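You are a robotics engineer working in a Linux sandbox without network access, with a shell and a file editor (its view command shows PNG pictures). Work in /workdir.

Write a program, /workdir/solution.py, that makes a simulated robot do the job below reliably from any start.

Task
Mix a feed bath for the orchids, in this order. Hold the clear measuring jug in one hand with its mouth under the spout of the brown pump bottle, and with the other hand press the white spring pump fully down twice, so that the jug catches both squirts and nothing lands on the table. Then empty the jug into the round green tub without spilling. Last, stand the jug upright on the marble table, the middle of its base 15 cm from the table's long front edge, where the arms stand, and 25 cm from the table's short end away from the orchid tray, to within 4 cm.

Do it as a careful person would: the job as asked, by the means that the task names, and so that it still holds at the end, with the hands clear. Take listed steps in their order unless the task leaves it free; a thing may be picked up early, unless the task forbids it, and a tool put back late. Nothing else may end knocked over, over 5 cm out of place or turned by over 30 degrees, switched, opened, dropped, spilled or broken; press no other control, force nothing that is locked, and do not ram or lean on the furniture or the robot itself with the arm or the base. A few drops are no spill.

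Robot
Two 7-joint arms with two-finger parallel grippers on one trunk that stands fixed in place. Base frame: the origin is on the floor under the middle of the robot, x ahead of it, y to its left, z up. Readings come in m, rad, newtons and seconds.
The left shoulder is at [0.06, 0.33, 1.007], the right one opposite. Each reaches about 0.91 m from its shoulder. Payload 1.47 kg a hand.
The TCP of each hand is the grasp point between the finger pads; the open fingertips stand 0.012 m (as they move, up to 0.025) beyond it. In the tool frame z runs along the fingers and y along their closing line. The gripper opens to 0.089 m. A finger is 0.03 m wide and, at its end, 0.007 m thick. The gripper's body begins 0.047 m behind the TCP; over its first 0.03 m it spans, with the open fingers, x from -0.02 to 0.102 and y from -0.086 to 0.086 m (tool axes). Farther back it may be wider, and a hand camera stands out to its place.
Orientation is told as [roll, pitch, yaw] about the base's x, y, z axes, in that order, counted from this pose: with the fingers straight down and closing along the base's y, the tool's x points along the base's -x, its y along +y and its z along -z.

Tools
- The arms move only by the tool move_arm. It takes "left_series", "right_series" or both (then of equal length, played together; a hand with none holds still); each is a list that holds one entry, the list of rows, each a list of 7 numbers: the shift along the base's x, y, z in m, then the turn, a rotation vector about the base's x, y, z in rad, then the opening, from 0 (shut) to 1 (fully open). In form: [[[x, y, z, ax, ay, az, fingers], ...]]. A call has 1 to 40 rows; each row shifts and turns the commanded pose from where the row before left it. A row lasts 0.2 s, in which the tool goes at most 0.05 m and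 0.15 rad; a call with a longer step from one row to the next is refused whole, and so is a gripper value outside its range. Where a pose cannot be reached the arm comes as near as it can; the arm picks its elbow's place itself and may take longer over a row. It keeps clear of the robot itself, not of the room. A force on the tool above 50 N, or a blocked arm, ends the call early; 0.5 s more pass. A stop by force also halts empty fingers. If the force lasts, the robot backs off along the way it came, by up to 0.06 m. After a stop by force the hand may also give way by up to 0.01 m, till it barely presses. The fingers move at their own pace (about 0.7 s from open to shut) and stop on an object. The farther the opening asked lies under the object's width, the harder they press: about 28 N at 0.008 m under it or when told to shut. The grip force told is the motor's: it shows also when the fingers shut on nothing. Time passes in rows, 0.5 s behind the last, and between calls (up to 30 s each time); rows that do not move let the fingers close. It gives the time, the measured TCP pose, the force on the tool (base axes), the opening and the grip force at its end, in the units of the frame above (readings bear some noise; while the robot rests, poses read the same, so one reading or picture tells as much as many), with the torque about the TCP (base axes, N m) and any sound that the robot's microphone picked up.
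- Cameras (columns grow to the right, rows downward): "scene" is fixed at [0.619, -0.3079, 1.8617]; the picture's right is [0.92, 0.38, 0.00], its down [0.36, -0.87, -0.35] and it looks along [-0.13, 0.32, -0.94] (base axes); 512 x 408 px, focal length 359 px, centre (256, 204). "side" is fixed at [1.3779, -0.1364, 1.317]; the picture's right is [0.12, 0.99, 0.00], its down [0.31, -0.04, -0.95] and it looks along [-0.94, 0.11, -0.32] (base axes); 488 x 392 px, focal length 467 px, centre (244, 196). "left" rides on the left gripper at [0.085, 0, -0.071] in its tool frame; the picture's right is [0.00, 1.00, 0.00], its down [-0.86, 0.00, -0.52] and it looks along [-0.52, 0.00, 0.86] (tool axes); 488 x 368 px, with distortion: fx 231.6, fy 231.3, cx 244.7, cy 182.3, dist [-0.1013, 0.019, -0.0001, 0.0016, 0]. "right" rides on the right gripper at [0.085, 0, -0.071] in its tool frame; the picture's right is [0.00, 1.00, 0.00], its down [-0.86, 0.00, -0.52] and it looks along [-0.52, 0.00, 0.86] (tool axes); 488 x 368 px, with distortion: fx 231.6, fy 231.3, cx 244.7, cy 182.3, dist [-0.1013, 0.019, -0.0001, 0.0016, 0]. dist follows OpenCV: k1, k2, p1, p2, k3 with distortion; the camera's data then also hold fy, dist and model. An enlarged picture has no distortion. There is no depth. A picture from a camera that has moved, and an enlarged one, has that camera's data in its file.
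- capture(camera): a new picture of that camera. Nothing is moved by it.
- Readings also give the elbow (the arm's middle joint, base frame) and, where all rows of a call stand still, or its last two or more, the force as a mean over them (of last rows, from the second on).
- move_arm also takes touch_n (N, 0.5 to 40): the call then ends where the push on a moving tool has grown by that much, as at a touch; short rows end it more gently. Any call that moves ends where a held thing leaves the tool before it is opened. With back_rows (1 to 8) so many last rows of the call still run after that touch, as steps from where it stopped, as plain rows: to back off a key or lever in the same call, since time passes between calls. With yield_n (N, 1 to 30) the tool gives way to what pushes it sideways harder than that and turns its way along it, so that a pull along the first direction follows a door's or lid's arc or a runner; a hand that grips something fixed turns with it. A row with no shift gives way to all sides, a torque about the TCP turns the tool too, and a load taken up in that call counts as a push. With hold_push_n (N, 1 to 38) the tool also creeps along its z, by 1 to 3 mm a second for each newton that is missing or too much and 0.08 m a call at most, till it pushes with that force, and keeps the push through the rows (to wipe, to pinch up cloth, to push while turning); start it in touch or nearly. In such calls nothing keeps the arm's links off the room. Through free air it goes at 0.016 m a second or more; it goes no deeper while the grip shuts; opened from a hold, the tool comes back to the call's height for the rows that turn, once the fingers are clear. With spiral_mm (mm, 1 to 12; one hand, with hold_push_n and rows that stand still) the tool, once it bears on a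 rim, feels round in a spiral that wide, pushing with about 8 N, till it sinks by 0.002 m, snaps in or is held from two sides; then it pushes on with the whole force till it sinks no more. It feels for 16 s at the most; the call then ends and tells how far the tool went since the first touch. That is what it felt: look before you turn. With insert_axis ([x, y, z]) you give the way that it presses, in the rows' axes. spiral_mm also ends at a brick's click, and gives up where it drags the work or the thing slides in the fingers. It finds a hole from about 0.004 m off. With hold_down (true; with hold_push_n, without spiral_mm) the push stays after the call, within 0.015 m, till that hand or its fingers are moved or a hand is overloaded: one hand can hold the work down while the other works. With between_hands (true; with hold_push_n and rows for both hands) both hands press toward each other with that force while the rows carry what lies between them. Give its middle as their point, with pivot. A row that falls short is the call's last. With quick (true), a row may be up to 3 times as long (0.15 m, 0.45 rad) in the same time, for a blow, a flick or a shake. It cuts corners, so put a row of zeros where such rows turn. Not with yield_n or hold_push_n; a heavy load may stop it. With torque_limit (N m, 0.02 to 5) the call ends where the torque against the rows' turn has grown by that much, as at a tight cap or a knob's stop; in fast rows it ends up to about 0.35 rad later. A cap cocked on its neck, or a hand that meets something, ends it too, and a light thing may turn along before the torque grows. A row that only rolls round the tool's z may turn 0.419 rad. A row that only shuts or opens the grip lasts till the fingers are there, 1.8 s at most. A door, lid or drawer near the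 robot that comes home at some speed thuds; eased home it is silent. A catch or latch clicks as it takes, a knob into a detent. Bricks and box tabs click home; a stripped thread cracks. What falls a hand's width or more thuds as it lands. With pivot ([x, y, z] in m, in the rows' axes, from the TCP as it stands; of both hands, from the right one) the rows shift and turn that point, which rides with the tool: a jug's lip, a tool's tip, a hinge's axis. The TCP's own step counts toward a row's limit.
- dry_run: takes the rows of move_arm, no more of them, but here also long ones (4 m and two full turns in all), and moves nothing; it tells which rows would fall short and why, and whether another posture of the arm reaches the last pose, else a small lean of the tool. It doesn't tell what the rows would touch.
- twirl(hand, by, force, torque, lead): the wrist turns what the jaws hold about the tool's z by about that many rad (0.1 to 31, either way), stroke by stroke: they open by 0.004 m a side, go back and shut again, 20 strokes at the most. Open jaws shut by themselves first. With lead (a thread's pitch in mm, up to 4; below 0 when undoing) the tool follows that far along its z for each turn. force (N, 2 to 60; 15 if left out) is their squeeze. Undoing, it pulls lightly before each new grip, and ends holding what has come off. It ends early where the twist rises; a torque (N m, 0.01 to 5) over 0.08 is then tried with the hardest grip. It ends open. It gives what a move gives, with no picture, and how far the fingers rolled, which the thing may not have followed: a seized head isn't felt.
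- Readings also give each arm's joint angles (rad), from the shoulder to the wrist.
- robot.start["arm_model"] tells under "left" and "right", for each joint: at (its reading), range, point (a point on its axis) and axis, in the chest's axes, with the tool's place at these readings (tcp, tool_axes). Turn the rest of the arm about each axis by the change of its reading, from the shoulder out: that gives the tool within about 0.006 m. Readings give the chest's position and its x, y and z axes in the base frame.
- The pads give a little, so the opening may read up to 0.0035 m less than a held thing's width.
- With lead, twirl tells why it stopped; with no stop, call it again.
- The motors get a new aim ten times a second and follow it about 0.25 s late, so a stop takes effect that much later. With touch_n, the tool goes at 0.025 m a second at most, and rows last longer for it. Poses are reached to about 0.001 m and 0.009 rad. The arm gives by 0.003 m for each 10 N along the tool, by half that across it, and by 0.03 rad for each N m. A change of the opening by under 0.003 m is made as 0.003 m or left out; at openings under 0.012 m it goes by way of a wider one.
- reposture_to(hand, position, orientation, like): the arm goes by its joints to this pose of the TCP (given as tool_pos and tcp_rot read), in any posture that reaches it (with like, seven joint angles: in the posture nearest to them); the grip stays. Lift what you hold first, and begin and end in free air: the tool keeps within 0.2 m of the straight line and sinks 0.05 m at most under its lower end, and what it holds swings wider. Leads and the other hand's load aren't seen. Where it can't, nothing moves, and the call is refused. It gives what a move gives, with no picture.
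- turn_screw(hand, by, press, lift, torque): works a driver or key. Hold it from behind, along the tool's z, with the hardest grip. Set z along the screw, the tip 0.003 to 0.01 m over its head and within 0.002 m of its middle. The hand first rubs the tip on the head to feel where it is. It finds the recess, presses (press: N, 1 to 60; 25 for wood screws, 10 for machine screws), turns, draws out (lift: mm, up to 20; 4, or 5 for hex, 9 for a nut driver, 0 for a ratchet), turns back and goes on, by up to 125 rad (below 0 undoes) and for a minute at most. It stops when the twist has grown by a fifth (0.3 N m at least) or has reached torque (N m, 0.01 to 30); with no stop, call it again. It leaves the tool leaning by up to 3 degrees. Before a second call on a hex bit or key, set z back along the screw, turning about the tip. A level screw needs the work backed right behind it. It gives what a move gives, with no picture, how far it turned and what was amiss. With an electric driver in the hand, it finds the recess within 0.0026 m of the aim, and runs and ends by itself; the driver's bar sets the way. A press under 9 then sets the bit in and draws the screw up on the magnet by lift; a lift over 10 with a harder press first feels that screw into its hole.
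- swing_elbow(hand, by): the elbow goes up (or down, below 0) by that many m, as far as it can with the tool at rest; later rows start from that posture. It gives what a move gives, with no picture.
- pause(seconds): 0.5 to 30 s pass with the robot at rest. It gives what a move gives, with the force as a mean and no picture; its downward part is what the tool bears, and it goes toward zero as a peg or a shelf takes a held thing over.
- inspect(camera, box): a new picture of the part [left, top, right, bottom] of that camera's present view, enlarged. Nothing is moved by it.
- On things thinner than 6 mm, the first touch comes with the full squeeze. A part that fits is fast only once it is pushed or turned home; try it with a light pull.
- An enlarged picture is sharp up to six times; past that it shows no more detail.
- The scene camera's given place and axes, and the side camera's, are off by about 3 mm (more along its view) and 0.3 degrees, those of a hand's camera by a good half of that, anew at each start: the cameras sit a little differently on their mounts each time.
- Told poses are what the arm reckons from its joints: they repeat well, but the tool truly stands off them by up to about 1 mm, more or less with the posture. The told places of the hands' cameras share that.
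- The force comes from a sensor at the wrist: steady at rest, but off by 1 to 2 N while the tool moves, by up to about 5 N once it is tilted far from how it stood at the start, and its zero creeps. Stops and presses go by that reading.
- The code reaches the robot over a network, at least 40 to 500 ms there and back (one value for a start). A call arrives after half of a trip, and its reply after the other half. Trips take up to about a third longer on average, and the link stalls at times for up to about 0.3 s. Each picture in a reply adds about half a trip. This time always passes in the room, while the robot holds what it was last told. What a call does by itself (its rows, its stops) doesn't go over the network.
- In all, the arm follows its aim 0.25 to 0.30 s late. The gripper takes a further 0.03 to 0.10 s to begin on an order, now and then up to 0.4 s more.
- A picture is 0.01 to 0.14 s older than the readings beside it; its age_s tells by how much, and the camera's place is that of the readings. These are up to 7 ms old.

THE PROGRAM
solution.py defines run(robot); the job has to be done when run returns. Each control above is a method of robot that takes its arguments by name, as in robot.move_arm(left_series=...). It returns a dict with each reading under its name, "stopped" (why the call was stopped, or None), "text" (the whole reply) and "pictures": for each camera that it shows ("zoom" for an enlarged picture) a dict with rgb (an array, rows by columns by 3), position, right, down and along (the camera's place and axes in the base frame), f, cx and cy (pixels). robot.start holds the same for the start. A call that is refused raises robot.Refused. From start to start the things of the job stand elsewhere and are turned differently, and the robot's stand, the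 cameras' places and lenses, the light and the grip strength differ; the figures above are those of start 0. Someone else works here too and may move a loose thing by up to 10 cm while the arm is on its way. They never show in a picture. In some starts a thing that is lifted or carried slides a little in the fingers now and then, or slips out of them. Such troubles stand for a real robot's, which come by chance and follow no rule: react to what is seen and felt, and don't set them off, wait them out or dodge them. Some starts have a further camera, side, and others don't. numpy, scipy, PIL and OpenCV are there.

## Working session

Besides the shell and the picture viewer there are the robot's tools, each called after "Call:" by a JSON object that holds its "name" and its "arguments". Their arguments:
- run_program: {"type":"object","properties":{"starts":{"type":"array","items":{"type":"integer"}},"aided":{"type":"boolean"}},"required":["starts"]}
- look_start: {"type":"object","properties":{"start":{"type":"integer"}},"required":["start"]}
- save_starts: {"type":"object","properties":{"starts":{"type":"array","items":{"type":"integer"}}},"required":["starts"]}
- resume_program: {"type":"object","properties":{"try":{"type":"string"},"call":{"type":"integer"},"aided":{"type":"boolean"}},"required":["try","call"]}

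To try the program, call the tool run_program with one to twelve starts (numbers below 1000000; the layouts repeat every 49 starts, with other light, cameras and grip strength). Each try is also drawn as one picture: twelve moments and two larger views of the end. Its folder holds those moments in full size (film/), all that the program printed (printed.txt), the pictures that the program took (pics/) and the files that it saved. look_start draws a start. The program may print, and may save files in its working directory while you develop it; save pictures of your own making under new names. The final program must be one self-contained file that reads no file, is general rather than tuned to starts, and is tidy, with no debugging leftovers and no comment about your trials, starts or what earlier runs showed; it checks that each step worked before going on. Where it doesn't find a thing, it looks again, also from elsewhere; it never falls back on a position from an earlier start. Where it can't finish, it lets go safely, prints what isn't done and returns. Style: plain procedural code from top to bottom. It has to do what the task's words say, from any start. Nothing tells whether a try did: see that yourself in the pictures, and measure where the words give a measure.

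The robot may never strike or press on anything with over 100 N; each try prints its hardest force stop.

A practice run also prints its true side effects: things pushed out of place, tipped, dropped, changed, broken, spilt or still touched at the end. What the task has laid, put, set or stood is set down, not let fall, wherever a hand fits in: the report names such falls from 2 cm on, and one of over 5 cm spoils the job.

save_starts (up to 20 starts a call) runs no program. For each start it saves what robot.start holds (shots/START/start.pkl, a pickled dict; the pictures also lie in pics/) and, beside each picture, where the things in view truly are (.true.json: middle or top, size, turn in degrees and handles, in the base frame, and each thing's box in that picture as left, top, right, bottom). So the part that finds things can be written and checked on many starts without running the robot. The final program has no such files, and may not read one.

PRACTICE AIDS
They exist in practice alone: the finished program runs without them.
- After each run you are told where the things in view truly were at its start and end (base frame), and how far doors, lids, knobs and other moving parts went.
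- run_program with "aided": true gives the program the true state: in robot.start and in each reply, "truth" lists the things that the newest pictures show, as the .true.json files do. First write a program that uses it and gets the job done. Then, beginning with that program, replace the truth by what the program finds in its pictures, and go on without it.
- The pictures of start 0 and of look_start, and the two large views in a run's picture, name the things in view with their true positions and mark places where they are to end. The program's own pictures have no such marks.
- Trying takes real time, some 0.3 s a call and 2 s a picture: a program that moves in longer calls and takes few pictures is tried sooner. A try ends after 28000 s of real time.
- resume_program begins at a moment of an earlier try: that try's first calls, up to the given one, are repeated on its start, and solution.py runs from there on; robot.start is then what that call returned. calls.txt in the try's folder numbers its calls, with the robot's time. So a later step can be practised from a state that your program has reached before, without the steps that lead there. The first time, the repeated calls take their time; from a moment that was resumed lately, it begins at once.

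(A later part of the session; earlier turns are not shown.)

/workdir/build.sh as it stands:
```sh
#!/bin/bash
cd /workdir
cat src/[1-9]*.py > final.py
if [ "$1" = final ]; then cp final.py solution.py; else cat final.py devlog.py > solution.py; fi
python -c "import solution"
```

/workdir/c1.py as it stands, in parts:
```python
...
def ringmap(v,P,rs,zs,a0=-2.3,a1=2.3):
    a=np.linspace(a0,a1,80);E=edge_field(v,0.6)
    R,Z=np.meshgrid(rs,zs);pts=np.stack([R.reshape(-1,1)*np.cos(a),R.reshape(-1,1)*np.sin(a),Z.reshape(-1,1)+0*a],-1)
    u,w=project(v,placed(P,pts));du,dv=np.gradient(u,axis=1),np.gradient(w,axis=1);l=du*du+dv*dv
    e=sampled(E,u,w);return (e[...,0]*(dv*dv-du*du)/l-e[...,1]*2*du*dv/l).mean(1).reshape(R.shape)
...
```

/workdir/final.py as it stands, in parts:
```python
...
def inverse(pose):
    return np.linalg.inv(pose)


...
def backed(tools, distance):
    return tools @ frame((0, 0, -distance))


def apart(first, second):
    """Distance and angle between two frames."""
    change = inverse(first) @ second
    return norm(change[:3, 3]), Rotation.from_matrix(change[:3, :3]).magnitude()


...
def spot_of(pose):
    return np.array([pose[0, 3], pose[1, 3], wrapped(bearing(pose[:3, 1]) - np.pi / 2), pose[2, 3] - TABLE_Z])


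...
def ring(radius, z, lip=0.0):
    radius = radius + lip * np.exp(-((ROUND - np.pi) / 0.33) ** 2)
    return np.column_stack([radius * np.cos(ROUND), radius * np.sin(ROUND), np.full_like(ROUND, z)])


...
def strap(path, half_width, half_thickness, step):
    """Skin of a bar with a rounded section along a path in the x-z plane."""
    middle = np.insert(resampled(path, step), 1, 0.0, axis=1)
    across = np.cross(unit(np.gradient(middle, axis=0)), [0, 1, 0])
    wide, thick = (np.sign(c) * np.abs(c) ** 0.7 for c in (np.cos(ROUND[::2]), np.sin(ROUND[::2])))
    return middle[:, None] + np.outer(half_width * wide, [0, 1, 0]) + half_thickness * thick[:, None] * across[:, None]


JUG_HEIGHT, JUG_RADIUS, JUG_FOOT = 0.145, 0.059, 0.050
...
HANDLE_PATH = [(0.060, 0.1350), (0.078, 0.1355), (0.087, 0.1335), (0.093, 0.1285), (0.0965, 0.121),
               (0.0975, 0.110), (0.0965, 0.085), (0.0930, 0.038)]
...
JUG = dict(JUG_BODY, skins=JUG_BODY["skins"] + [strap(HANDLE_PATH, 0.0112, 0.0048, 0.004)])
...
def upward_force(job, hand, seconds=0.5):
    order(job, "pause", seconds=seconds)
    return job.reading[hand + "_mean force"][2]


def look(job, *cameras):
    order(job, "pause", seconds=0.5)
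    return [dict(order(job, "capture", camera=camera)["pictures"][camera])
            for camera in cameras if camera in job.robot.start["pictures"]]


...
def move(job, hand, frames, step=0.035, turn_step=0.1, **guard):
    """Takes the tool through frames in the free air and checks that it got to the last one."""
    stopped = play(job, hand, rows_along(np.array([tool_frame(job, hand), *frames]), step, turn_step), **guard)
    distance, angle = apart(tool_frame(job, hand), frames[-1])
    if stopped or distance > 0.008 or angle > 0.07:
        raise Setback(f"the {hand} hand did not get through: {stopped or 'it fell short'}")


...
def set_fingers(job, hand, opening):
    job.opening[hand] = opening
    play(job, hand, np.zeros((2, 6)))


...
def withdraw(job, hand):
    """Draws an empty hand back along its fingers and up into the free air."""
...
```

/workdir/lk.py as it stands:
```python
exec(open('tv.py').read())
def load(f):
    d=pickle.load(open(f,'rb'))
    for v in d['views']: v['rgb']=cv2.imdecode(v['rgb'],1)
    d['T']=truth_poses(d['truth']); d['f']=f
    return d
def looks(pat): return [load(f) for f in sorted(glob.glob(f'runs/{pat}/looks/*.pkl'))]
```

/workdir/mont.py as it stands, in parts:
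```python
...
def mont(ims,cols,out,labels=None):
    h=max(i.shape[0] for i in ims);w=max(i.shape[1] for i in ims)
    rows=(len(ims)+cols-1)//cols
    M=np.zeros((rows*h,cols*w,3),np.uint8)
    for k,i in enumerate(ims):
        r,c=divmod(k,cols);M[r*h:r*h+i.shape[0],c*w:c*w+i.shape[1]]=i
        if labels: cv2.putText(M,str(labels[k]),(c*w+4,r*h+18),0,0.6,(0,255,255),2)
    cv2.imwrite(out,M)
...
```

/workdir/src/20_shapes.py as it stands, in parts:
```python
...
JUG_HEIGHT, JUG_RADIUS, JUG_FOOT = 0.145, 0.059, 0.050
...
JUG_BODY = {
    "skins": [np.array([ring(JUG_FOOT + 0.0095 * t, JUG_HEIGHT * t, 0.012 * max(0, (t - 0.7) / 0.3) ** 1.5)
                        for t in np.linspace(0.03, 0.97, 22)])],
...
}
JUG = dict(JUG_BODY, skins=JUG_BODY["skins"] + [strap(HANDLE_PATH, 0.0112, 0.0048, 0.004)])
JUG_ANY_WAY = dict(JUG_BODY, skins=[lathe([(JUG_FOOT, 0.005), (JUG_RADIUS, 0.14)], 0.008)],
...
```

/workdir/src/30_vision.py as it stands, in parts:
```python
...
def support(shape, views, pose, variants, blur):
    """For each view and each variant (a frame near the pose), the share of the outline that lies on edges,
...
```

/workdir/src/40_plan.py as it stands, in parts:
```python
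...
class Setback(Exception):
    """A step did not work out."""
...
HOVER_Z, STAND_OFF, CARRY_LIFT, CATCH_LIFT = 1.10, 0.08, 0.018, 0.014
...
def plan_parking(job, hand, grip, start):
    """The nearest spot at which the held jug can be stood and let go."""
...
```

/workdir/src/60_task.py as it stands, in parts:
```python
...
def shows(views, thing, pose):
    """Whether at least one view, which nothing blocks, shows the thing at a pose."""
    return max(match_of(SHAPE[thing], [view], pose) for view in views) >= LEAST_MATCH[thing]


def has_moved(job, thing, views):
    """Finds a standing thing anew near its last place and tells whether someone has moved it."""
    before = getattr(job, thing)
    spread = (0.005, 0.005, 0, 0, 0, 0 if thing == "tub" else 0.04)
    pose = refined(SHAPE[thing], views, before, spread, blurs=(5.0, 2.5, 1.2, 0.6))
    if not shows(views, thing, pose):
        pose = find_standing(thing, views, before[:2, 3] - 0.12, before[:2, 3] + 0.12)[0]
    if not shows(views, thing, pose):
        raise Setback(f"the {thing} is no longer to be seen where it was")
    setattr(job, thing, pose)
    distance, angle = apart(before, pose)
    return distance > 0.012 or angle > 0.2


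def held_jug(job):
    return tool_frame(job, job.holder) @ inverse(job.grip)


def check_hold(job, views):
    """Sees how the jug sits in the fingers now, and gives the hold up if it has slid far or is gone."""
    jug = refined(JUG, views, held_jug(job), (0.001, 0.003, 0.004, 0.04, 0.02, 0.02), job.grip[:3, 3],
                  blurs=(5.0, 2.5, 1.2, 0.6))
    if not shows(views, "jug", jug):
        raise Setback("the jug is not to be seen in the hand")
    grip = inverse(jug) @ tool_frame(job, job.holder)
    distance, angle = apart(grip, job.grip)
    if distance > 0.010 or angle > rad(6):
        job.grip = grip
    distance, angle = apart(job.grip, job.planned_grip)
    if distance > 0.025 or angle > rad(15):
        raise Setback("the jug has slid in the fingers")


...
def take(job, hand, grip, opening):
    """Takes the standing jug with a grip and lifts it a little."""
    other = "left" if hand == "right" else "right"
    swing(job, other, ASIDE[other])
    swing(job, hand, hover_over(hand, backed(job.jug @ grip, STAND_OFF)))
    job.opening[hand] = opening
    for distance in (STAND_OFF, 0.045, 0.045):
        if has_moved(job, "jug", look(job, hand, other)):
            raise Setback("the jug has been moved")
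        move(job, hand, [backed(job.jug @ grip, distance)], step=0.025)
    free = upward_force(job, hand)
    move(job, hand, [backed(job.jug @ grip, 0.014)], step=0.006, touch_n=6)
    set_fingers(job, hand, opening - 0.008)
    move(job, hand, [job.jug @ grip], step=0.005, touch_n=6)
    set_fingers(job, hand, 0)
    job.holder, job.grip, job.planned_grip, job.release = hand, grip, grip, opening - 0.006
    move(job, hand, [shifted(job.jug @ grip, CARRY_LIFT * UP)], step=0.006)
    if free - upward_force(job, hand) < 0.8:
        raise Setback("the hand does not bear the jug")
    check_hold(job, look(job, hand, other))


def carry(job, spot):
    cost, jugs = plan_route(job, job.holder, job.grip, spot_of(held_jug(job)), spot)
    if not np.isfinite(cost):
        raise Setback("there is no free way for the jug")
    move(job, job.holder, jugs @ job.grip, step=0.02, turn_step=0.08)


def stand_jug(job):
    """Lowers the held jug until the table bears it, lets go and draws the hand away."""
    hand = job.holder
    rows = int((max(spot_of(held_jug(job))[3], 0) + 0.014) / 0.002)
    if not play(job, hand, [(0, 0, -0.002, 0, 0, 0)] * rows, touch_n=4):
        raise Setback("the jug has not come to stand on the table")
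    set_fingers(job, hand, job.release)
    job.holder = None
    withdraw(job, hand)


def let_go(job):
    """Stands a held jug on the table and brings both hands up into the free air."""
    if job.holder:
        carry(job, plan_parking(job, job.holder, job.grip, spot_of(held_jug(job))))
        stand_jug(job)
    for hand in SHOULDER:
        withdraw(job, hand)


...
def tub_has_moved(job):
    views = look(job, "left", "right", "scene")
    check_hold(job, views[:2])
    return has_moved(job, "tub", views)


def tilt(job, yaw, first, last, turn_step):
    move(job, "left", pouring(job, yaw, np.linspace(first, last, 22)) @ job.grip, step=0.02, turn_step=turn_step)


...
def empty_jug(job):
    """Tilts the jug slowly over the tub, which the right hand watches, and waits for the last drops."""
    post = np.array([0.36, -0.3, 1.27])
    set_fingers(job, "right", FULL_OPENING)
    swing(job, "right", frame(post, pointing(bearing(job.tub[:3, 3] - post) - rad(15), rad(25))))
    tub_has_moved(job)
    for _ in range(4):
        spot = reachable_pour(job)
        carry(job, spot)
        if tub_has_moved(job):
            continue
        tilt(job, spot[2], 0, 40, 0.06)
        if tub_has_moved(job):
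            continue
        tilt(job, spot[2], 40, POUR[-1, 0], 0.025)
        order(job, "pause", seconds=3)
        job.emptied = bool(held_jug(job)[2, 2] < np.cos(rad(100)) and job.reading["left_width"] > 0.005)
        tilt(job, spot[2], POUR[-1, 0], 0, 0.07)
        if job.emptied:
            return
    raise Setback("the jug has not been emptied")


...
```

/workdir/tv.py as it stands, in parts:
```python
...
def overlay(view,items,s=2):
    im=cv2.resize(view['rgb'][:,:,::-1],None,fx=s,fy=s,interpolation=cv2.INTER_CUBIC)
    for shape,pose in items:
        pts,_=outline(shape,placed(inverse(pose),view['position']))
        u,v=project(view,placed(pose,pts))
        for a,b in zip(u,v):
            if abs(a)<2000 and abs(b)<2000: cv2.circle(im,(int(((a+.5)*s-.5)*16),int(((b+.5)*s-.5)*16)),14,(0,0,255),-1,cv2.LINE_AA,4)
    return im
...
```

View /workdir/v/z.png

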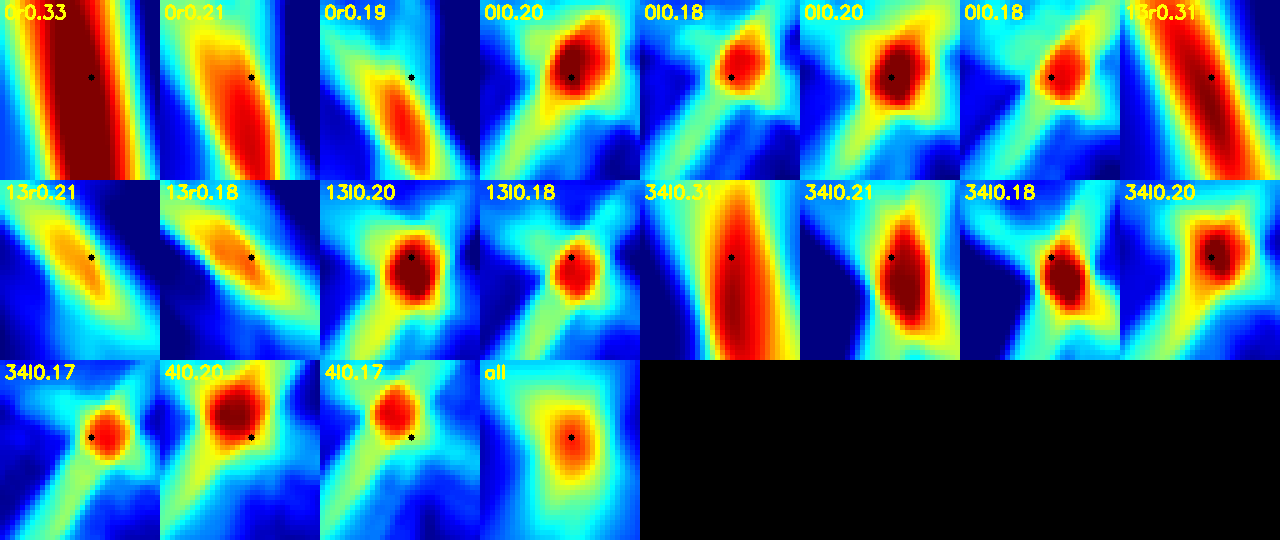

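```bash
cd /workdir && cat > c2.py <<'E'
exec(open('c1.py').read().split("ims=[]")[0])
rs=np.arange(0.040,0.060,0.0005);zs=np.arange(-0.006,0.05,0.0005)
ims=[];tot=0;names=[]
for v,P,f,c,dist in S:
    m=ringmap(v,P,rs,zs,-np.pi,np.pi);tot=tot+m
    ims.append(cv2.resize(cv2.applyColorMap(np.clip(m[::-1]*400,0,255).astype(np.uint8),cv2.COLORMAP_JET),None,fx=3,fy=3,interpolation=0));names.append(f.split('/')[1][9:]+c[0]+f'{dist:.2f}')
tot/=len(S)
ims.append(cv2.resize(cv2.applyColorMap(np.clip(tot[::-1]*400,0,255).astype(np.uint8),cv2.COLORMAP_JET),None,fx=3,fy=3,interpolation=0));names.append('all')
for im in ims:
    cv2.circle(im,(int((0.05-0.04)/0.0005*3+1),int((zs[-1]-0.002)/0.0005*3+1)),3,(0,0,0),-1)
mont(ims,10,'v/z.png',names)
i,j=np.unravel_index(tot.argmax(),tot.shape);print(zs[i],rs[j],tot.max())
# walls
def sup(shape): return np.mean([support(shape,[v],P,P[None],0.6)[0].sum() for v,P,*_ in S])
for r0 in np.arange(0.046,0.053,0.001):
    print(round(r0,3),[round(sup(dict(JUG,creases=[],skins=[np.array([ring(r0+(r1-r0)*t, JUG_HEIGHT*t) for t in np.linspace(0.03,0.97,22)])])),2).item() for r1 in np.arange(0.055,0.062,0.001)])
for dx in np.arange(-0.004,0.0041,0.001):
    print(round(dx,3),[round(sup(dict(JUG,creases=[],skins=[strap(np.array(HANDLE_PATH)+(dx,dz),0.0112,0.0048,0.004)])),2).item() for dz in np.arange(-0.004,0.0041,0.001)])
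for w in np.arange(0.009,0.0131,0.001):
    print(round(w,3),[round(sup(dict(JUG,creases=[],skins=[strap(np.array(HANDLE_PATH),w,t,0.004)])),2).item() for t in np.arange(0.003,0.0071,0.001)])
E
python c2.py
```

```text
19
0.03600000000000004 0.05000000000000001 0.47040756758515984
numpy/_core/fromnumeric.py:3860: RuntimeWarning: Mean of empty slice.
  return _methods._mean(a, axis=axis, dtype=dtype,
numpy/_core/_methods.py:144: RuntimeWarning: invalid value encountered in scalar divide
  ret = ret.dtype.type(ret / rcount)
Traceback (most recent call last):
  File "/workdir/c2.py", line 16, in <module>
    print(round(r0,3),[round(sup(dict(JUG,creases=[],skins=[np.array([ring(r0+(r1-r0)*t, JUG_HEIGHT*t) for t in np.linspace(0.03,0.97,22)])])),2).item() for r1 in np.arange(0.055,0.062,0.001)])
                             ~~~^^^^^^^^^^^^^^^^^^^^^^^^^^^^^^^^^^^^^^^^^^^^^^^^^^^^^^^^^^^^^^^^^^^^^^^^^^^^^^^^^^^^^^^^^^^^^^^^^^^^^^^^^^^^^^
  File "/workdir/c2.py", line 14, in sup
    def sup(shape): return np.mean([support(shape,[v],P,P[None],0.6)[0].sum() for v,P,*_ in S])
                                    ~~~~~~~^^^^^^^^^^^^^^^^^^^^^^^^^
  File "<string>", line 228, in support
  File "<string>", line 179, in sampled
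cv2.error: OpenCV(4.12.0) /io/opencv/modules/imgproc/src/imgwarp.cpp:1703: error: (-215:Assertion failed) !_map1.empty() in function 'remap'
```

View /workdir/v/z.png

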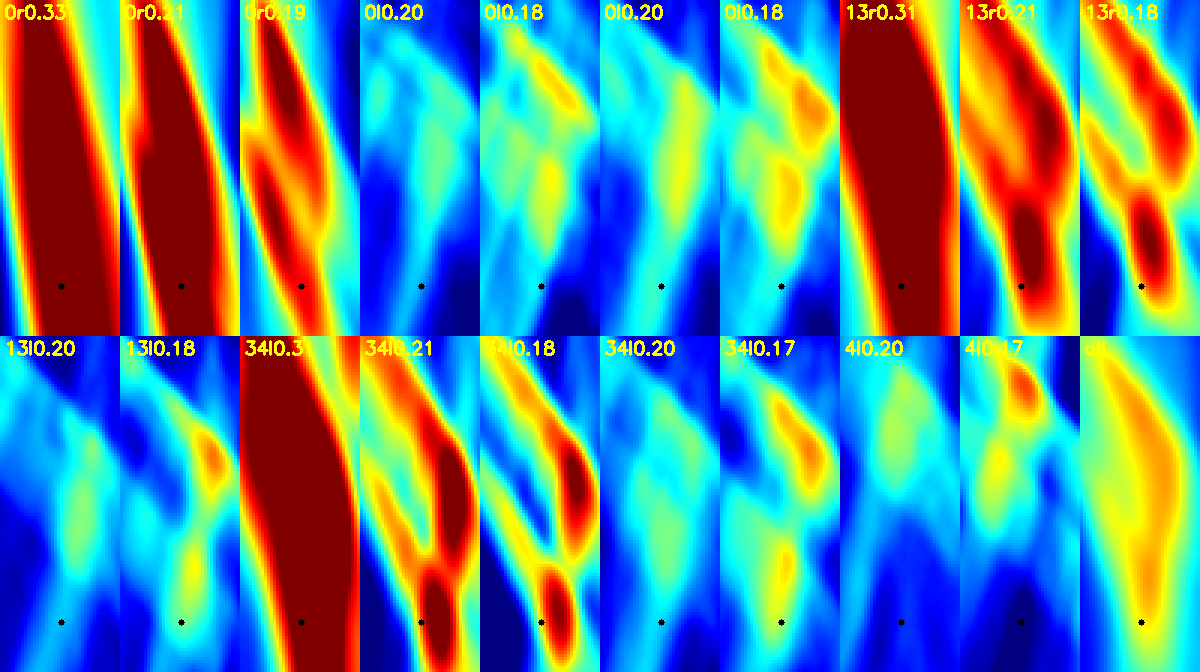

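```bash
cd /workdir && cat > c2.py <<'E'
exec(open('c1.py').read().split("ims=[]")[0])
import warnings; warnings.simplefilter('ignore')
def sup(shape):
    o=[]
    for v,P,*_ in S:
        try: m,iv=support(shape,[v],P,P[None],0.6);o.append(m.sum())
        except Exception: pass
    return np.mean(o)
print('r1',np.arange(0.055,0.0631,0.001))
for r0 in np.arange(0.046,0.056,0.001):
    print(round(r0,3),np.array([sup(dict(JUG,creases=[],skins=[np.array([ring(r0+(r1-r0)*t, JUG_HEIGHT*t) for t in np.linspace(0.03,0.97,22)])])) for r1 in np.arange(0.055,0.0631,0.001)]))
print('dz',np.arange(-0.004,0.0041,0.001))
for dx in np.arange(-0.004,0.0041,0.001):
    print(round(dx,3),np.array([sup(dict(JUG,creases=[],skins=[strap(np.array(HANDLE_PATH)+(dx,dz),0.0112,0.0048,0.004)])) for dz in np.arange(-0.004,0.0041,0.001)]))
print('t',np.arange(0.003,0.0071,0.001))
for w in np.arange(0.009,0.0131,0.001):
    print(round(w,3),np.array([sup(dict(JUG,creases=[],skins=[strap(np.array(HANDLE_PATH),w,t,0.004)])) for t in np.arange(0.003,0.0071,0.001)]))
E
python c2.py
cat > c3.py <<'E'
exec(open('lk.py').read())
L=[d for d in looks('013_start4') if d['holder']]+[d for d in looks('013_start0') if d['holder'] and d['n']<100]
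ims=[]
for d in [L[0],L[2],L[-6],L[-4]]:
    P=d['tools'][d['holder']]@inverse(d['grip'])
    v=d['views'][d['cams'].index(d['holder'])]
    ims.append(overlay(v,[(JUG,P)],2)[:600,150:900])
mont(ims,2,'v/z.png',['a','b','c','d'])
E
python c3.py
```

```text
19
r1 [0.055 0.056 0.057 0.058 0.059 0.06  0.061 0.062 0.063]
0.046 [  nan 0.551 0.528 0.558 0.571 0.556 0.516 0.462 0.412]
0.047 [  nan 0.415 0.554 0.585 0.576 0.567 0.522 0.48  0.412]
0.048 [0.538 0.534 0.573 0.6   0.61  0.572 0.514 0.455 0.4  ]
0.049 [0.525 0.545 0.581 0.611 0.615 0.572 0.52  0.452 0.397]
0.05 [0.514 0.569 0.581 0.62  0.617 0.587 0.505 0.432 0.372]
0.051 [0.518 0.569 0.604 0.611 0.61  0.565 0.475 0.413 0.35 ]
0.052 [0.53  0.564 0.597 0.592 0.593 0.536 0.465 0.373 0.305]
0.053 [0.523 0.556 0.584 0.593 0.563 0.509 0.423 0.33  0.272]
0.054 [0.509 0.544 0.561 0.568 0.54  0.471 0.382 0.305 0.222]
0.055 [0.491 0.528 0.538 0.533 0.502 0.427 0.349 0.256 0.17 ]
0.056 [0.479 0.504 0.509 0.495 0.46  0.393 0.301 0.203 0.126]
dz [-0.004 -0.003 -0.002 -0.001  0.     0.001  0.002  0.003  0.004]
-0.004 [0.218 0.243 0.266 0.285 0.297 0.303 0.291 0.274 0.255]
-0.003 [0.265 0.292 0.311 0.329 0.345 0.347 0.336 0.315 0.292]
-0.002 [0.328 0.352 0.37  0.385 0.4   0.402 0.389 0.363 0.338]
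-0.001 [0.391 0.413 0.436 0.451 0.463 0.459 0.44  0.409 0.381]
0.0 [0.445 0.47  0.494 0.508 0.518 0.513 0.494 0.461 0.43 ]
0.001 [0.46  0.486 0.513 0.529 0.535 0.526 0.507 0.477 0.441]
0.002 [0.443 0.467 0.491 0.504 0.51  0.499 0.475 0.44  0.405]
0.003 [0.384 0.408 0.43  0.445 0.447 0.434 0.403 0.366 0.333]
0.004 [0.328 0.347 0.368 0.381 0.376 0.357 0.332 0.303 0.278]
t [0.003 0.004 0.005 0.006 0.007]
0.009 [0.524 0.543 0.544 0.517 0.456]
0.01 [0.543 0.555 0.551 0.507 0.438]
0.011 [0.529 0.539 0.521 0.469 0.393]
0.012 [0.488 0.489 0.464 0.408 0.333]
0.013 [0.425 0.421 0.392 0.338 0.264]
```

View /workdir/v/z.png

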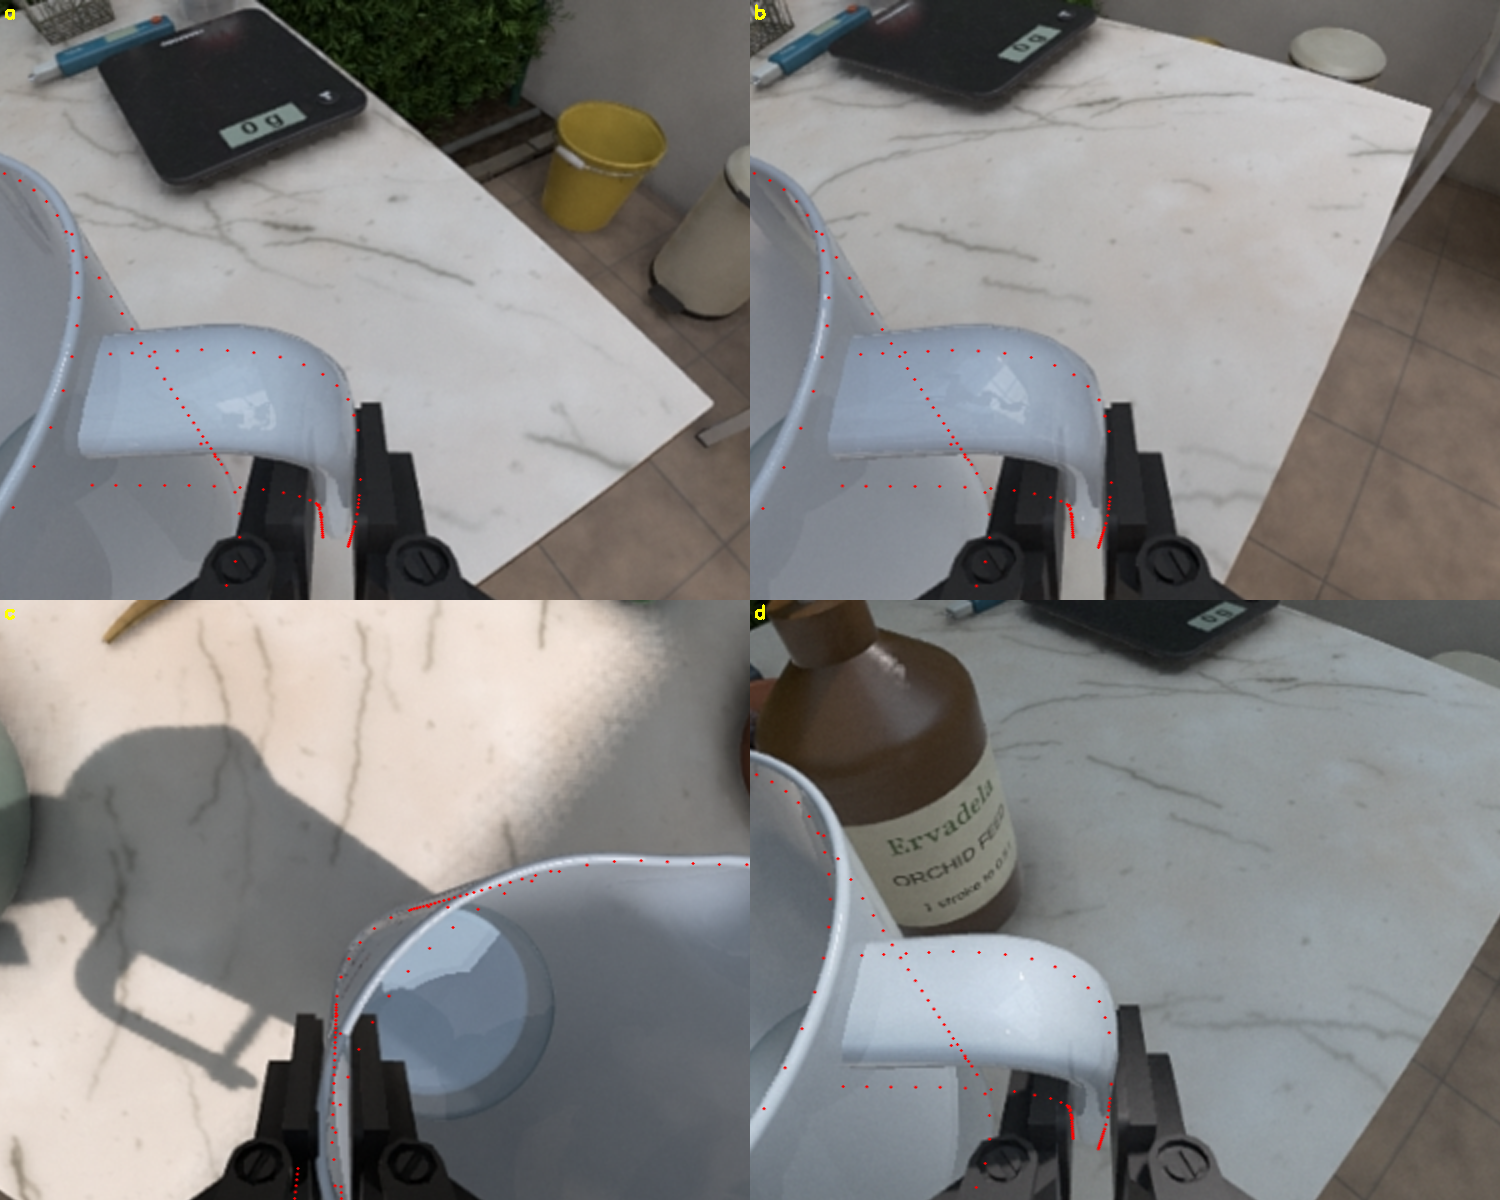

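```bash
cd /workdir && cat > ed.py <<'E'
def sub(path, old, new):
    s=open(path).read()
    assert s.count(old)==1, (path, s.count(old), old)
    open(path,'w').write(s.replace(old,new))
E
python - <<'E'
from ed import sub
T='src/60_task.py'
sub('src/20_shapes.py','strap(HANDLE_PATH, 0.0112, 0.0048, 0.004)','strap(HANDLE_PATH, 0.0104, 0.0043, 0.004)')
sub('src/20_shapes.py','ring(JUG_FOOT + 0.0095 * t,','ring(JUG_FOOT + 0.0087 * t,')
sub(T,'''    if not shows(views, thing, pose):
        raise Setback(f"the {thing} is no longer to be seen where it was")
    setattr(job, thing, pose)
    distance, angle = apart(before, pose)
    return distance > 0.012 or angle > 0.2
''','''    distance, angle = apart(before, pose)
    moved = distance > 0.012 or angle > 0.2
    if moved and not shows(views, thing, pose):
        raise Setback(f"the {thing} is no longer to be seen where it was")
    setattr(job, thing, pose)
    return moved
''')
sub(T,'''def check_hold(job, views):''','''def bears_jug(job):
    return job.unloaded - upward_force(job, job.holder) > 0.9


def check_hold(job, views):''')
sub(T,'''    free = upward_force(job, hand)
    move(job, hand, [backed(job.jug @ grip, 0.014)]''','''    job.unloaded = upward_force(job, hand)
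    move(job, hand, [backed(job.jug @ grip, 0.014)]''')
sub(T,'''    if free - upward_force(job, hand) < 0.8:
        raise Setback("the hand does not bear the jug")
    check_hold(job, look(job, hand, other))
''','''    if not bears_jug(job):
        raise Setback("the hand does not bear the jug")
''')
sub(T,'''    for distance in (STAND_OFF, 0.045, 0.045):
        if has_moved(job, "jug", look(job, hand, other)):
            raise Setback("the jug has been moved")
        move(job, hand, [backed(job.jug @ grip, distance)], step=0.025)
''','''    for distance in (STAND_OFF, 0.045, None):
        if has_moved(job, "jug", look(job, hand, other)):
            raise Setback("the jug has been moved")
        if distance:
            move(job, hand, [backed(job.jug @ grip, distance)], step=0.025)
''')
sub(T,'''        raise Setback("the jug has not come to stand on the table")
    set_fingers(job, hand, job.release)
    job.holder = None
    withdraw(job, hand)
''','''        raise Setback("the jug has not come to stand on the table")
    release(job)
''')
sub(T,'''def stand_jug(job):''','''def release(job):
    hand, job.holder = job.holder, None
    set_fingers(job, hand, job.release)
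    withdraw(job, hand)


def stand_jug(job):''')
sub(T,'''    if job.holder:
        carry(job, plan_parking(job, job.holder, job.grip, spot_of(held_jug(job))))
        stand_jug(job)
''','''    if job.holder and bears_jug(job):
        carry(job, plan_parking(job, job.holder, job.grip, spot_of(held_jug(job))))
        stand_jug(job)
    elif job.holder:
        release(job)
''')
sub(T,'''    carry(job, spot)
    check_hold(job, look(job, "left", "right"))
    carry(job, spot)
    stand_jug(job)
''','''    carry(job, spot)
    stand_jug(job)
''')
sub(T,'''look(job, "left", "right", "scene")''','''look(job, "left", "right", "scene", "side")''')
sub(T,'''        if tub_has_moved(job):
            continue
        tilt(job, spot[2], 40,''','''        if tub_has_moved(job):
            continue
        tilt(job, spot[2], 40,''')
E
./build.sh
```

```text
(no output)
```

Call:
{"name": "run_program", "arguments": {"starts": [1,2,5,6,7,8,10,14,15,17,24,27], "aided": true}}

```text
start 1: the program ran to its end; ended at 229 s after 141 calls; force stops 0; side effects: none; picture: runs/014_start1/film.png
truly, at the start (base frame, m): measuring jug middle [0.54, -0.037, 0.852], turned -74.0 degrees; feed pump middle [0.665, -0.1, 0.974], slid to -0.0 (shut 0.0, open 0.013); soaking tub middle [0.576, 0.241, 0.831], turned -95.0 degrees; marble table front strip top [0.565, 0.09, 0.78], turned -90.0 degrees
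truly, at the end (base frame, m): measuring jug middle [0.566, -0.306, 0.852], turned -165.0 degrees; feed pump middle [0.665, -0.1, 0.974], slid to -0.0 (shut 0.0, open 0.013); soaking tub middle [0.576, 0.241, 0.831], turned -95.0 degrees; marble table front strip top [0.565, 0.09, 0.78], turned -90.0 degrees
truly, parts that move: feed pump slides from 0 (shut) to 13 (open) mm: -0 at the start, -0 to 13 on the way, -0 at the end; plant mister trigger turns from 0 (shut) to 20 (open) degrees: -0 at the start, -0 to -0 on the way, -0 at the end; long orchid leaf turns from -60 (shut) to 70 (open) degrees: -0 at the start, -0 to -0 on the way, -0 at the end; kitchen scale tare button slides from 0 (shut) to 2 (open) mm: -0 at the start, -0 to -0 on the way, -0 at the end
Done: both squirts are caught, the jug is emptied into the tub and stands at its place.

start 2: the program ran to its end; ended at 269 s after 141 calls; force stops 0; side effects: none; picture: runs/014_start2/film.png
truly, at the start (base frame, m): measuring jug middle [0.448, -0.183, 0.852], turned 116.0 degrees; feed pump middle [0.615, -0.05, 0.974], slid to -0.0 (shut 0.0, open 0.013); soaking tub middle [0.503, 0.297, 0.831], turned 7.0 degrees; marble table front strip top [0.515, 0.14, 0.78], turned -90.0 degrees
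truly, at the end (base frame, m): measuring jug middle [0.515, -0.263, 0.852], turned -152.0 degrees; feed pump middle [0.615, -0.05, 0.974], slid to -0.0 (shut 0.0, open 0.013); soaking tub middle [0.503, 0.297, 0.831], turned 7.0 degrees; marble table front strip top [0.515, 0.14, 0.78], turned -90.0 degrees
truly, parts that move: feed pump slides from 0 (shut) to 13 (open) mm: -0 at the start, -0 to 13 on the way, -0 at the end; kitchen scale tare button slides from 0 (shut) to 2 (open) mm: -0 at the start, -0 to -0 on the way, -0 at the end; light meter key slides from 0 (shut) to 2 (open) mm: -0 at the start, -0 to -0 on the way, -0 at the end; plant mister trigger turns from 0 (shut) to 20 (open) degrees: -0 at the start, -0 to -0 on the way, -0 at the end; long orchid leaf turns from -60 (shut) to 70 (open) degrees: -0 at the start, -0 to -0 on the way, -0 at the end
Done: both squirts are caught, the jug is emptied into the tub and stands at its place.

start 5: the program ran to its end; ended at 244 s after 142 calls; force stops 0; side effects: none; picture: runs/014_start5/film.png
truly, at the start (base frame, m): measuring jug middle [0.536, -0.27, 0.852], turned -46.0 degrees; feed pump middle [0.615, -0.05, 0.974], slid to -0.0 (shut 0.0, open 0.013); soaking tub middle [0.548, 0.393, 0.831], turned -79.0 degrees; marble table front strip top [0.515, 0.14, 0.78], turned -90.0 degrees; orchid feed bottle middle [0.63, -0.05, 0.861], turned -90.0 degrees
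truly, at the end (base frame, m): measuring jug middle [0.515, -0.259, 0.852], turned -160.0 degrees; feed pump middle [0.615, -0.05, 0.974], slid to -0.0 (shut 0.0, open 0.013); soaking tub middle [0.548, 0.393, 0.831], turned -79.0 degrees; marble table front strip top [0.515, 0.14, 0.78], turned -90.0 degrees
truly, parts that move: feed pump slides from 0 (shut) to 13 (open) mm: -0 at the start, -0 to 13 on the way, -0 at the end; kitchen scale tare button slides from 0 (shut) to 2 (open) mm: -0 at the start, -0 to -0 on the way, -0 at the end; light meter key slides from 0 (shut) to 2 (open) mm: -0 at the start, -0 to -0 on the way, -0 at the end; plant mister trigger turns from 0 (shut) to 20 (open) degrees: -0 at the start, -0 to -0 on the way, -0 at the end; long orchid leaf turns from -60 (shut) to 70 (open) degrees: -0 at the start, -0 to -0 on the way, -0 at the end; long orchid leaf turns from -60 (shut) to 70 (open) degrees: -0 at the start, -0 to -0 on the way, -0 at the end; long orchid leaf turns from -60 (shut) to 70 (open) degrees: 0 at the start, 0 to 0 on the way, 0 at the end; long orchid leaf turns from -60 (shut) to 70 (open) degrees: 0 at the start, 0 to 0 on the way, 0 at the end
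Done: both squirts are caught, the jug is emptied into the tub and stands at its place.

start 6: the program ran to its end; ended at 230 s after 142 calls; force stops 0; side effects: none; picture: runs/014_start6/film.png
truly, at the start (base frame, m): measuring jug middle [0.463, -0.153, 0.852], turned -43.0 degrees; feed pump middle [0.615, -0.05, 0.974], slid to -0.0 (shut 0.0, open 0.013); soaking tub middle [0.505, 0.418, 0.831], turned 142.0 degrees; marble table front strip top [0.515, 0.14, 0.78], turned -90.0 degrees
truly, at the end (base frame, m): measuring jug middle [0.517, -0.257, 0.852], turned -160.0 degrees; feed pump middle [0.615, -0.05, 0.974], slid to -0.0 (shut 0.0, open 0.013); soaking tub middle [0.505, 0.418, 0.831], turned 142.0 degrees; marble table front strip top [0.515, 0.14, 0.78], turned -90.0 degrees
truly, parts that move: feed pump slides from 0 (shut) to 13 (open) mm: -0 at the start, -0 to 13 on the way, -0 at the end; kitchen scale tare button slides from 0 (shut) to 2 (open) mm: -0 at the start, -0 to -0 on the way, -0 at the end; light meter key slides from 0 (shut) to 2 (open) mm: -0 at the start, -0 to -0 on the way, -0 at the end; plant mister trigger turns from 0 (shut) to 20 (open) degrees: -0 at the start, -0 to -0 on the way, -0 at the end; long orchid leaf turns from -60 (shut) to 70 (open) degrees: -0 at the start, -0 to -0 on the way, -0 at the end; long orchid leaf turns from -60 (shut) to 70 (open) degrees: 0 at the start, 0 to 0 on the way, 0 at the end; long orchid leaf turns from -60 (shut) to 70 (open) degrees: -0 at the start, -0 to -0 on the way, -0 at the end; long orchid leaf turns from -60 (shut) to 70 (open) degrees: 0 at the start, 0 to 0 on the way, 0 at the end
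Done: both squirts are caught, the jug is emptied into the tub and stands at its place.

start 7: the program ran to its end; ended at 277 s after 141 calls; force stops 0; side effects: none; picture: runs/014_start7/film.png
truly, at the start (base frame, m): measuring jug middle [0.569, -0.258, 0.852], turned -38.0 degrees; feed pump middle [0.665, -0.1, 0.974], slid to -0.0 (shut 0.0, open 0.013); soaking tub middle [0.582, 0.128, 0.831], turned 114.0 degrees; marble table front strip top [0.565, 0.09, 0.78], turned -90.0 degrees
truly, at the end (base frame, m): measuring jug middle [0.567, -0.315, 0.852], turned -164.0 degrees; feed pump middle [0.665, -0.1, 0.974], slid to -0.0 (shut 0.0, open 0.013); soaking tub middle [0.582, 0.128, 0.831], turned 114.0 degrees; marble table front strip top [0.565, 0.09, 0.78], turned -90.0 degrees
truly, parts that move: feed pump slides from 0 (shut) to 13 (open) mm: -0 at the start, -0 to 13 on the way, -0 at the end; kitchen scale tare button slides from 0 (shut) to 2 (open) mm: -0 at the start, -0 to -0 on the way, -0 at the end; plant mister trigger turns from 0 (shut) to 20 (open) degrees: -0 at the start, -0 to -0 on the way, -0 at the end
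Done: both squirts are caught, the jug is emptied into the tub and stands at its place.

start 8: the program ran to its end; ended at 589 s after 390 calls; force stops 0; side effects: jug was dropped, not set down; picture: runs/014_start8/film.png
truly, at the start (base frame, m): measuring jug middle [0.495, -0.231, 0.852], turned 176.0 degrees; feed pump middle [0.665, -0.15, 0.974], slid to -0.0 (shut 0.0, open 0.013); soaking tub middle [0.586, 0.057, 0.831], turned 175.0 degrees; marble table front strip top [0.565, 0.04, 0.78], turned -90.0 degrees
truly, at the end (base frame, m): measuring jug middle [0.288, 0.113, 0.072], turned -28.0 degrees; feed pump middle [0.665, -0.15, 0.974], slid to -0.0 (shut 0.0, open 0.013); soaking tub middle [0.586, 0.057, 0.831], turned 175.0 degrees
truly, parts that move: feed pump slides from 0 (shut) to 13 (open) mm: -0 at the start, -0 to 13 on the way, -0 at the end; plant mister trigger turns from 0 (shut) to 20 (open) degrees: -0 at the start, -0 to -0 on the way, -0 at the end; kitchen scale tare button slides from 0 (shut) to 2 (open) mm: -0 at the start, -0 to -0 on the way, -0 at the end
Setback: the jug is not to be seen.
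Setback: the jug is not to be seen.
Setback: the jug is not to be seen.
Setback: the jug is not to be seen.
Setback: the jug is not to be seen.
Setback: the jug is not to be seen.
Setback: the jug is not to be seen.
Setback: the jug is not to be seen.
Setback: the jug is not to be seen.
Setback: the jug is not to be seen.
Setback: the jug is not to be seen.
Setback: the jug is not to be seen.
Setback: the jug is not to be seen.
Not done: the jug is not seen to stand at its place.

start 10: the program ran to its end; ended at 266 s after 142 calls; force stops 0; side effects: none; picture: runs/014_start10/film.png
truly, at the start (base frame, m): measuring jug middle [0.557, -0.122, 0.852], turned -92.0 degrees; feed pump middle [0.715, -0.1, 0.974], slid to -0.0 (shut 0.0, open 0.013); soaking tub middle [0.686, 0.425, 0.831], turned -11.0 degrees; marble table front strip top [0.615, 0.09, 0.78], turned -90.0 degrees
truly, at the end (base frame, m): measuring jug middle [0.61, -0.313, 0.852], turned -160.0 degrees; feed pump middle [0.715, -0.1, 0.974], slid to -0.0 (shut 0.0, open 0.013); soaking tub middle [0.686, 0.425, 0.831], turned -11.0 degrees; marble table front strip top [0.615, 0.09, 0.78], turned -90.0 degrees
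truly, parts that move: feed pump slides from 0 (shut) to 13 (open) mm: -0 at the start, -0 to 13 on the way, -0 at the end; plant mister trigger turns from 0 (shut) to 20 (open) degrees: -0 at the start, -0 to -0 on the way, -0 at the end; long orchid leaf turns from -60 (shut) to 70 (open) degrees: -0 at the start, -0 to -0 on the way, -0 at the end; long orchid leaf turns from -60 (shut) to 70 (open) degrees: -0 at the start, -0 to -0 on the way, -0 at the end; long orchid leaf turns from -60 (shut) to 70 (open) degrees: 0 at the start, 0 to 0 on the way, 0 at the end; long orchid leaf turns from -60 (shut) to 70 (open) degrees: 0 at the start, 0 to 0 on the way, 0 at the end; long orchid leaf turns from -60 (shut) to 70 (open) degrees: 0 at the start, 0 to 0 on the way, 0 at the end; long orchid leaf turns from -60 (shut) to 70 (open) degrees: -0 at the start, -0 to -0 on the way, -0 at the end
Done: both squirts are caught, the jug is emptied into the tub and stands at its place.

start 14: the program ran to its end; ended at 251 s after 161 calls; force stops 0; side effects: none; picture: runs/014_start14/film.png
truly, at the start (base frame, m): measuring jug middle [0.517, 0.083, 0.852], turned -152.0 degrees; feed pump middle [0.665, -0.15, 0.974], slid to -0.0 (shut 0.0, open 0.013); soaking tub middle [0.546, 0.339, 0.831], turned 96.0 degrees; marble table front strip top [0.565, 0.04, 0.78], turned -90.0 degrees
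truly, at the end (base frame, m): measuring jug middle [0.565, -0.366, 0.852], turned -164.0 degrees; feed pump middle [0.665, -0.15, 0.974], slid to -0.0 (shut 0.0, open 0.013); soaking tub middle [0.546, 0.339, 0.831], turned 96.0 degrees; marble table front strip top [0.565, 0.04, 0.78], turned -90.0 degrees
truly, parts that move: feed pump slides from 0 (shut) to 13 (open) mm: -0 at the start, -0 to 13 on the way, -0 at the end; long orchid leaf turns from -60 (shut) to 70 (open) degrees: -0 at the start, -0 to -0 on the way, -0 at the end; plant mister trigger turns from 0 (shut) to 20 (open) degrees: -0 at the start, -0 to -0 on the way, -0 at the end; long orchid leaf turns from -60 (shut) to 70 (open) degrees: -0 at the start, -0 to -0 on the way, -0 at the end; long orchid leaf turns from -60 (shut) to 70 (open) degrees: 0 at the start, 0 to 0 on the way, 0 at the end; long orchid leaf turns from -60 (shut) to 70 (open) degrees: 0 at the start, 0 to 0 on the way, 0 at the end; long orchid leaf turns from -60 (shut) to 70 (open) degrees: 0 at the start, 0 to 0 on the way, 0 at the end; long orchid leaf turns from -60 (shut) to 70 (open) degrees: -0 at the start, -0 to -0 on the way, -0 at the end
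Setback: there is no room or reach to turn the jug.
Setback: there is no room or reach to turn the jug.
Done: both squirts are caught, the jug is emptied into the tub and stands at its place.

start 15: the program ran to its end; ended at 225 s after 141 calls; force stops 0; side effects: none; picture: runs/014_start15/film.png
truly, at the start (base frame, m): measuring jug middle [0.53, -0.092, 0.852], turned 117.0 degrees; feed pump middle [0.665, -0.05, 0.974], slid to -0.0 (shut 0.0, open 0.013); soaking tub middle [0.534, 0.278, 0.831], turned 9.0 degrees; marble table front strip top [0.565, 0.14, 0.78], turned -90.0 degrees
truly, at the end (base frame, m): measuring jug middle [0.57, -0.264, 0.852], turned -157.0 degrees; feed pump middle [0.665, -0.05, 0.974], slid to -0.0 (shut 0.0, open 0.013); soaking tub middle [0.534, 0.278, 0.831], turned 9.0 degrees; marble table front strip top [0.565, 0.14, 0.78], turned -90.0 degrees
truly, parts that move: feed pump slides from 0 (shut) to 13 (open) mm: -0 at the start, -0 to 13 on the way, -0 at the end; kitchen scale tare button slides from 0 (shut) to 2 (open) mm: -0 at the start, -0 to -0 on the way, -0 at the end; plant mister trigger turns from 0 (shut) to 20 (open) degrees: -0 at the start, -0 to -0 on the way, -0 at the end; long orchid leaf turns from -60 (shut) to 70 (open) degrees: -0 at the start, -0 to -0 on the way, -0 at the end
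Done: both squirts are caught, the jug is emptied into the tub and stands at its place.

start 17: the program ran to its end; ended at 256 s after 142 calls; force stops 0; side effects: none; picture: runs/014_start17/film.png
truly, at the start (base frame, m): measuring jug middle [0.459, -0.093, 0.852], turned -73.0 degrees; feed pump middle [0.615, -0.1, 0.974], slid to -0.0 (shut 0.0, open 0.013); soaking tub middle [0.517, 0.319, 0.831], turned -178.0 degrees; marble table front strip top [0.515, 0.09, 0.78], turned -90.0 degrees
truly, at the end (base frame, m): measuring jug middle [0.517, -0.317, 0.852], turned -163.0 degrees; feed pump middle [0.615, -0.1, 0.974], slid to -0.0 (shut 0.0, open 0.013); soaking tub middle [0.517, 0.319, 0.831], turned -178.0 degrees; marble table front strip top [0.515, 0.09, 0.78], turned -90.0 degrees
truly, parts that move: feed pump slides from 0 (shut) to 13 (open) mm: -0 at the start, -0 to 13 on the way, -0 at the end; plant mister trigger turns from 0 (shut) to 20 (open) degrees: -0 at the start, -0 to -0 on the way, -0 at the end; long orchid leaf turns from -60 (shut) to 70 (open) degrees: -0 at the start, -0 to -0 on the way, -0 at the end; long orchid leaf turns from -60 (shut) to 70 (open) degrees: -0 at the start, -0 to -0 on the way, -0 at the end; long orchid leaf turns from -60 (shut) to 70 (open) degrees: 0 at the start, 0 to 0 on the way, 0 at the end; long orchid leaf turns from -60 (shut) to 70 (open) degrees: 0 at the start, 0 to 0 on the way, 0 at the end; long orchid leaf turns from -60 (shut) to 70 (open) degrees: 0 at the start, 0 to 0 on the way, 0 at the end; long orchid leaf turns from -60 (shut) to 70 (open) degrees: -0 at the start, -0 to -0 on the way, -0 at the end
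Done: both squirts are caught, the jug is emptied into the tub and stands at its place.

start 24: the program ran to its end; ended at 223 s after 139 calls; force stops 0; side effects: jug is still touched; picture: runs/014_start24/film.png
truly, at the start (base frame, m): measuring jug middle [0.634, -0.262, 0.852], turned 167.0 degrees; feed pump middle [0.615, -0.1, 0.974], slid to -0.0 (shut 0.0, open 0.013); soaking tub middle [0.496, 0.399, 0.831], turned -171.0 degrees; marble table front strip top [0.515, 0.09, 0.78], turned -90.0 degrees
truly, at the end (base frame, m): measuring jug middle [0.62, 0.228, 0.878], turned -52.0 degrees; feed pump middle [0.615, -0.1, 0.974], slid to -0.0 (shut 0.0, open 0.013); soaking tub middle [0.496, 0.399, 0.831], turned -171.0 degrees; marble table front strip top [0.515, 0.09, 0.78], turned -90.0 degrees; dead leaf middle [0.711, 0.268, 0.782], turned -20.0 degrees; dead leaf middle [0.819, 0.247, 0.782], turned 25.0 degrees; plant mister trigger middle [0.9, 0.139, 0.96], turned to -0.0 degrees (shut 0.0, open 20.0); plant mister middle [0.9, 0.108, 0.892], turned -90.0 degrees; orchid feed bottle middle [0.63, -0.1, 0.861], turned -90.0 degrees; spiral notebook middle [0.795, 0.393, 0.787], turned -91.0 degrees; long orchid leaf middle [0.819, 0.438, 0.927], turned to -0.0 degrees (shut -60.0, open 70.0); clay pebble middle [0.921, 0.351, 0.889], turned -171.0 degrees; clay pebble middle [0.938, 0.333, 0.888], turned 114.0 degrees; lava stone middle [0.877, -0.051, 0.792], turned 52.0 degrees; clay pebble middle [0.955, 0.315, 0.888], turned 0.0 degrees; clay pebble middle [0.938, 0.35, 0.888], turned 178.0 degrees
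truly, parts that move: feed pump slides from 0 (shut) to 13 (open) mm: -0 at the start, -0 to 13 on the way, -0 at the end; kitchen scale tare button slides from 0 (shut) to 2 (open) mm: -0 at the start, -0 to -0 on the way, -0 at the end; plant mister trigger turns from 0 (shut) to 20 (open) degrees: -0 at the start, -0 to -0 on the way, -0 at the end; long orchid leaf turns from -60 (shut) to 70 (open) degrees: -0 at the start, -0 to -0 on the way, -0 at the end; long orchid leaf turns from -60 (shut) to 70 (open) degrees: -0 at the start, -0 to -0 on the way, -0 at the end; long orchid leaf turns from -60 (shut) to 70 (open) degrees: 0 at the start, 0 to 0 on the way, 0 at the end; long orchid leaf turns from -60 (shut) to 70 (open) degrees: 0 at the start, 0 to 0 on the way, 0 at the end; long orchid leaf turns from -60 (shut) to 70 (open) degrees: 0 at the start, 0 to 0 on the way, 0 at the end
Setback: there is no free way for the jug.
Setback: there is no free way for the jug.
Setback: there is no free way for the jug.
Setback: there is no free way for the jug.
Setback: there is no free way for the jug.
Setback: there is no free way for the jug.
Setback: there is no free way for the jug.
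Setback: there is no free way for the jug.
Setback: there is no free way for the jug.
Setback: there is no free way for the jug.
Setback: there is no free way for the jug.
Setback: there is no free way for the jug.
Setback: there is no free way for the jug.
Setback: there is no free way for the jug.
Not done: the jug is not seen to stand at its place.

start 27: the program ran to its end; ended at 184 s after 109 calls; force stops 0; side effects: none; picture: runs/014_start27/film.png
truly, at the start (base frame, m): measuring jug middle [0.461, -0.256, 0.852], turned -154.0 degrees; feed pump middle [0.615, -0.15, 0.974], slid to -0.0 (shut 0.0, open 0.013); soaking tub middle [0.572, 0.055, 0.831], turned -34.0 degrees; marble table front strip top [0.515, 0.04, 0.78], turned -90.0 degrees
truly, at the end (base frame, m): measuring jug middle [0.517, -0.364, 0.852], turned -165.0 degrees; feed pump middle [0.615, -0.15, 0.974], slid to -0.0 (shut 0.0, open 0.013); soaking tub middle [0.572, 0.055, 0.831], turned -34.0 degrees; marble table front strip top [0.515, 0.04, 0.78], turned -90.0 degrees; orchid feed bottle middle [0.63, -0.15, 0.861], turned -90.0 degrees
truly, parts that move: feed pump slides from 0 (shut) to 13 (open) mm: -0 at the start, -0 to 13 on the way, -0 at the end; kitchen scale tare button slides from 0 (shut) to 2 (open) mm: -0 at the start, -0 to -0 on the way, -0 at the end; plant mister trigger turns from 0 (shut) to 20 (open) degrees: -0 at the start, -0 to -0 on the way, -0 at the end
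Done: both squirts are caught, the jug is emptied into the tub and stands at its place.
```

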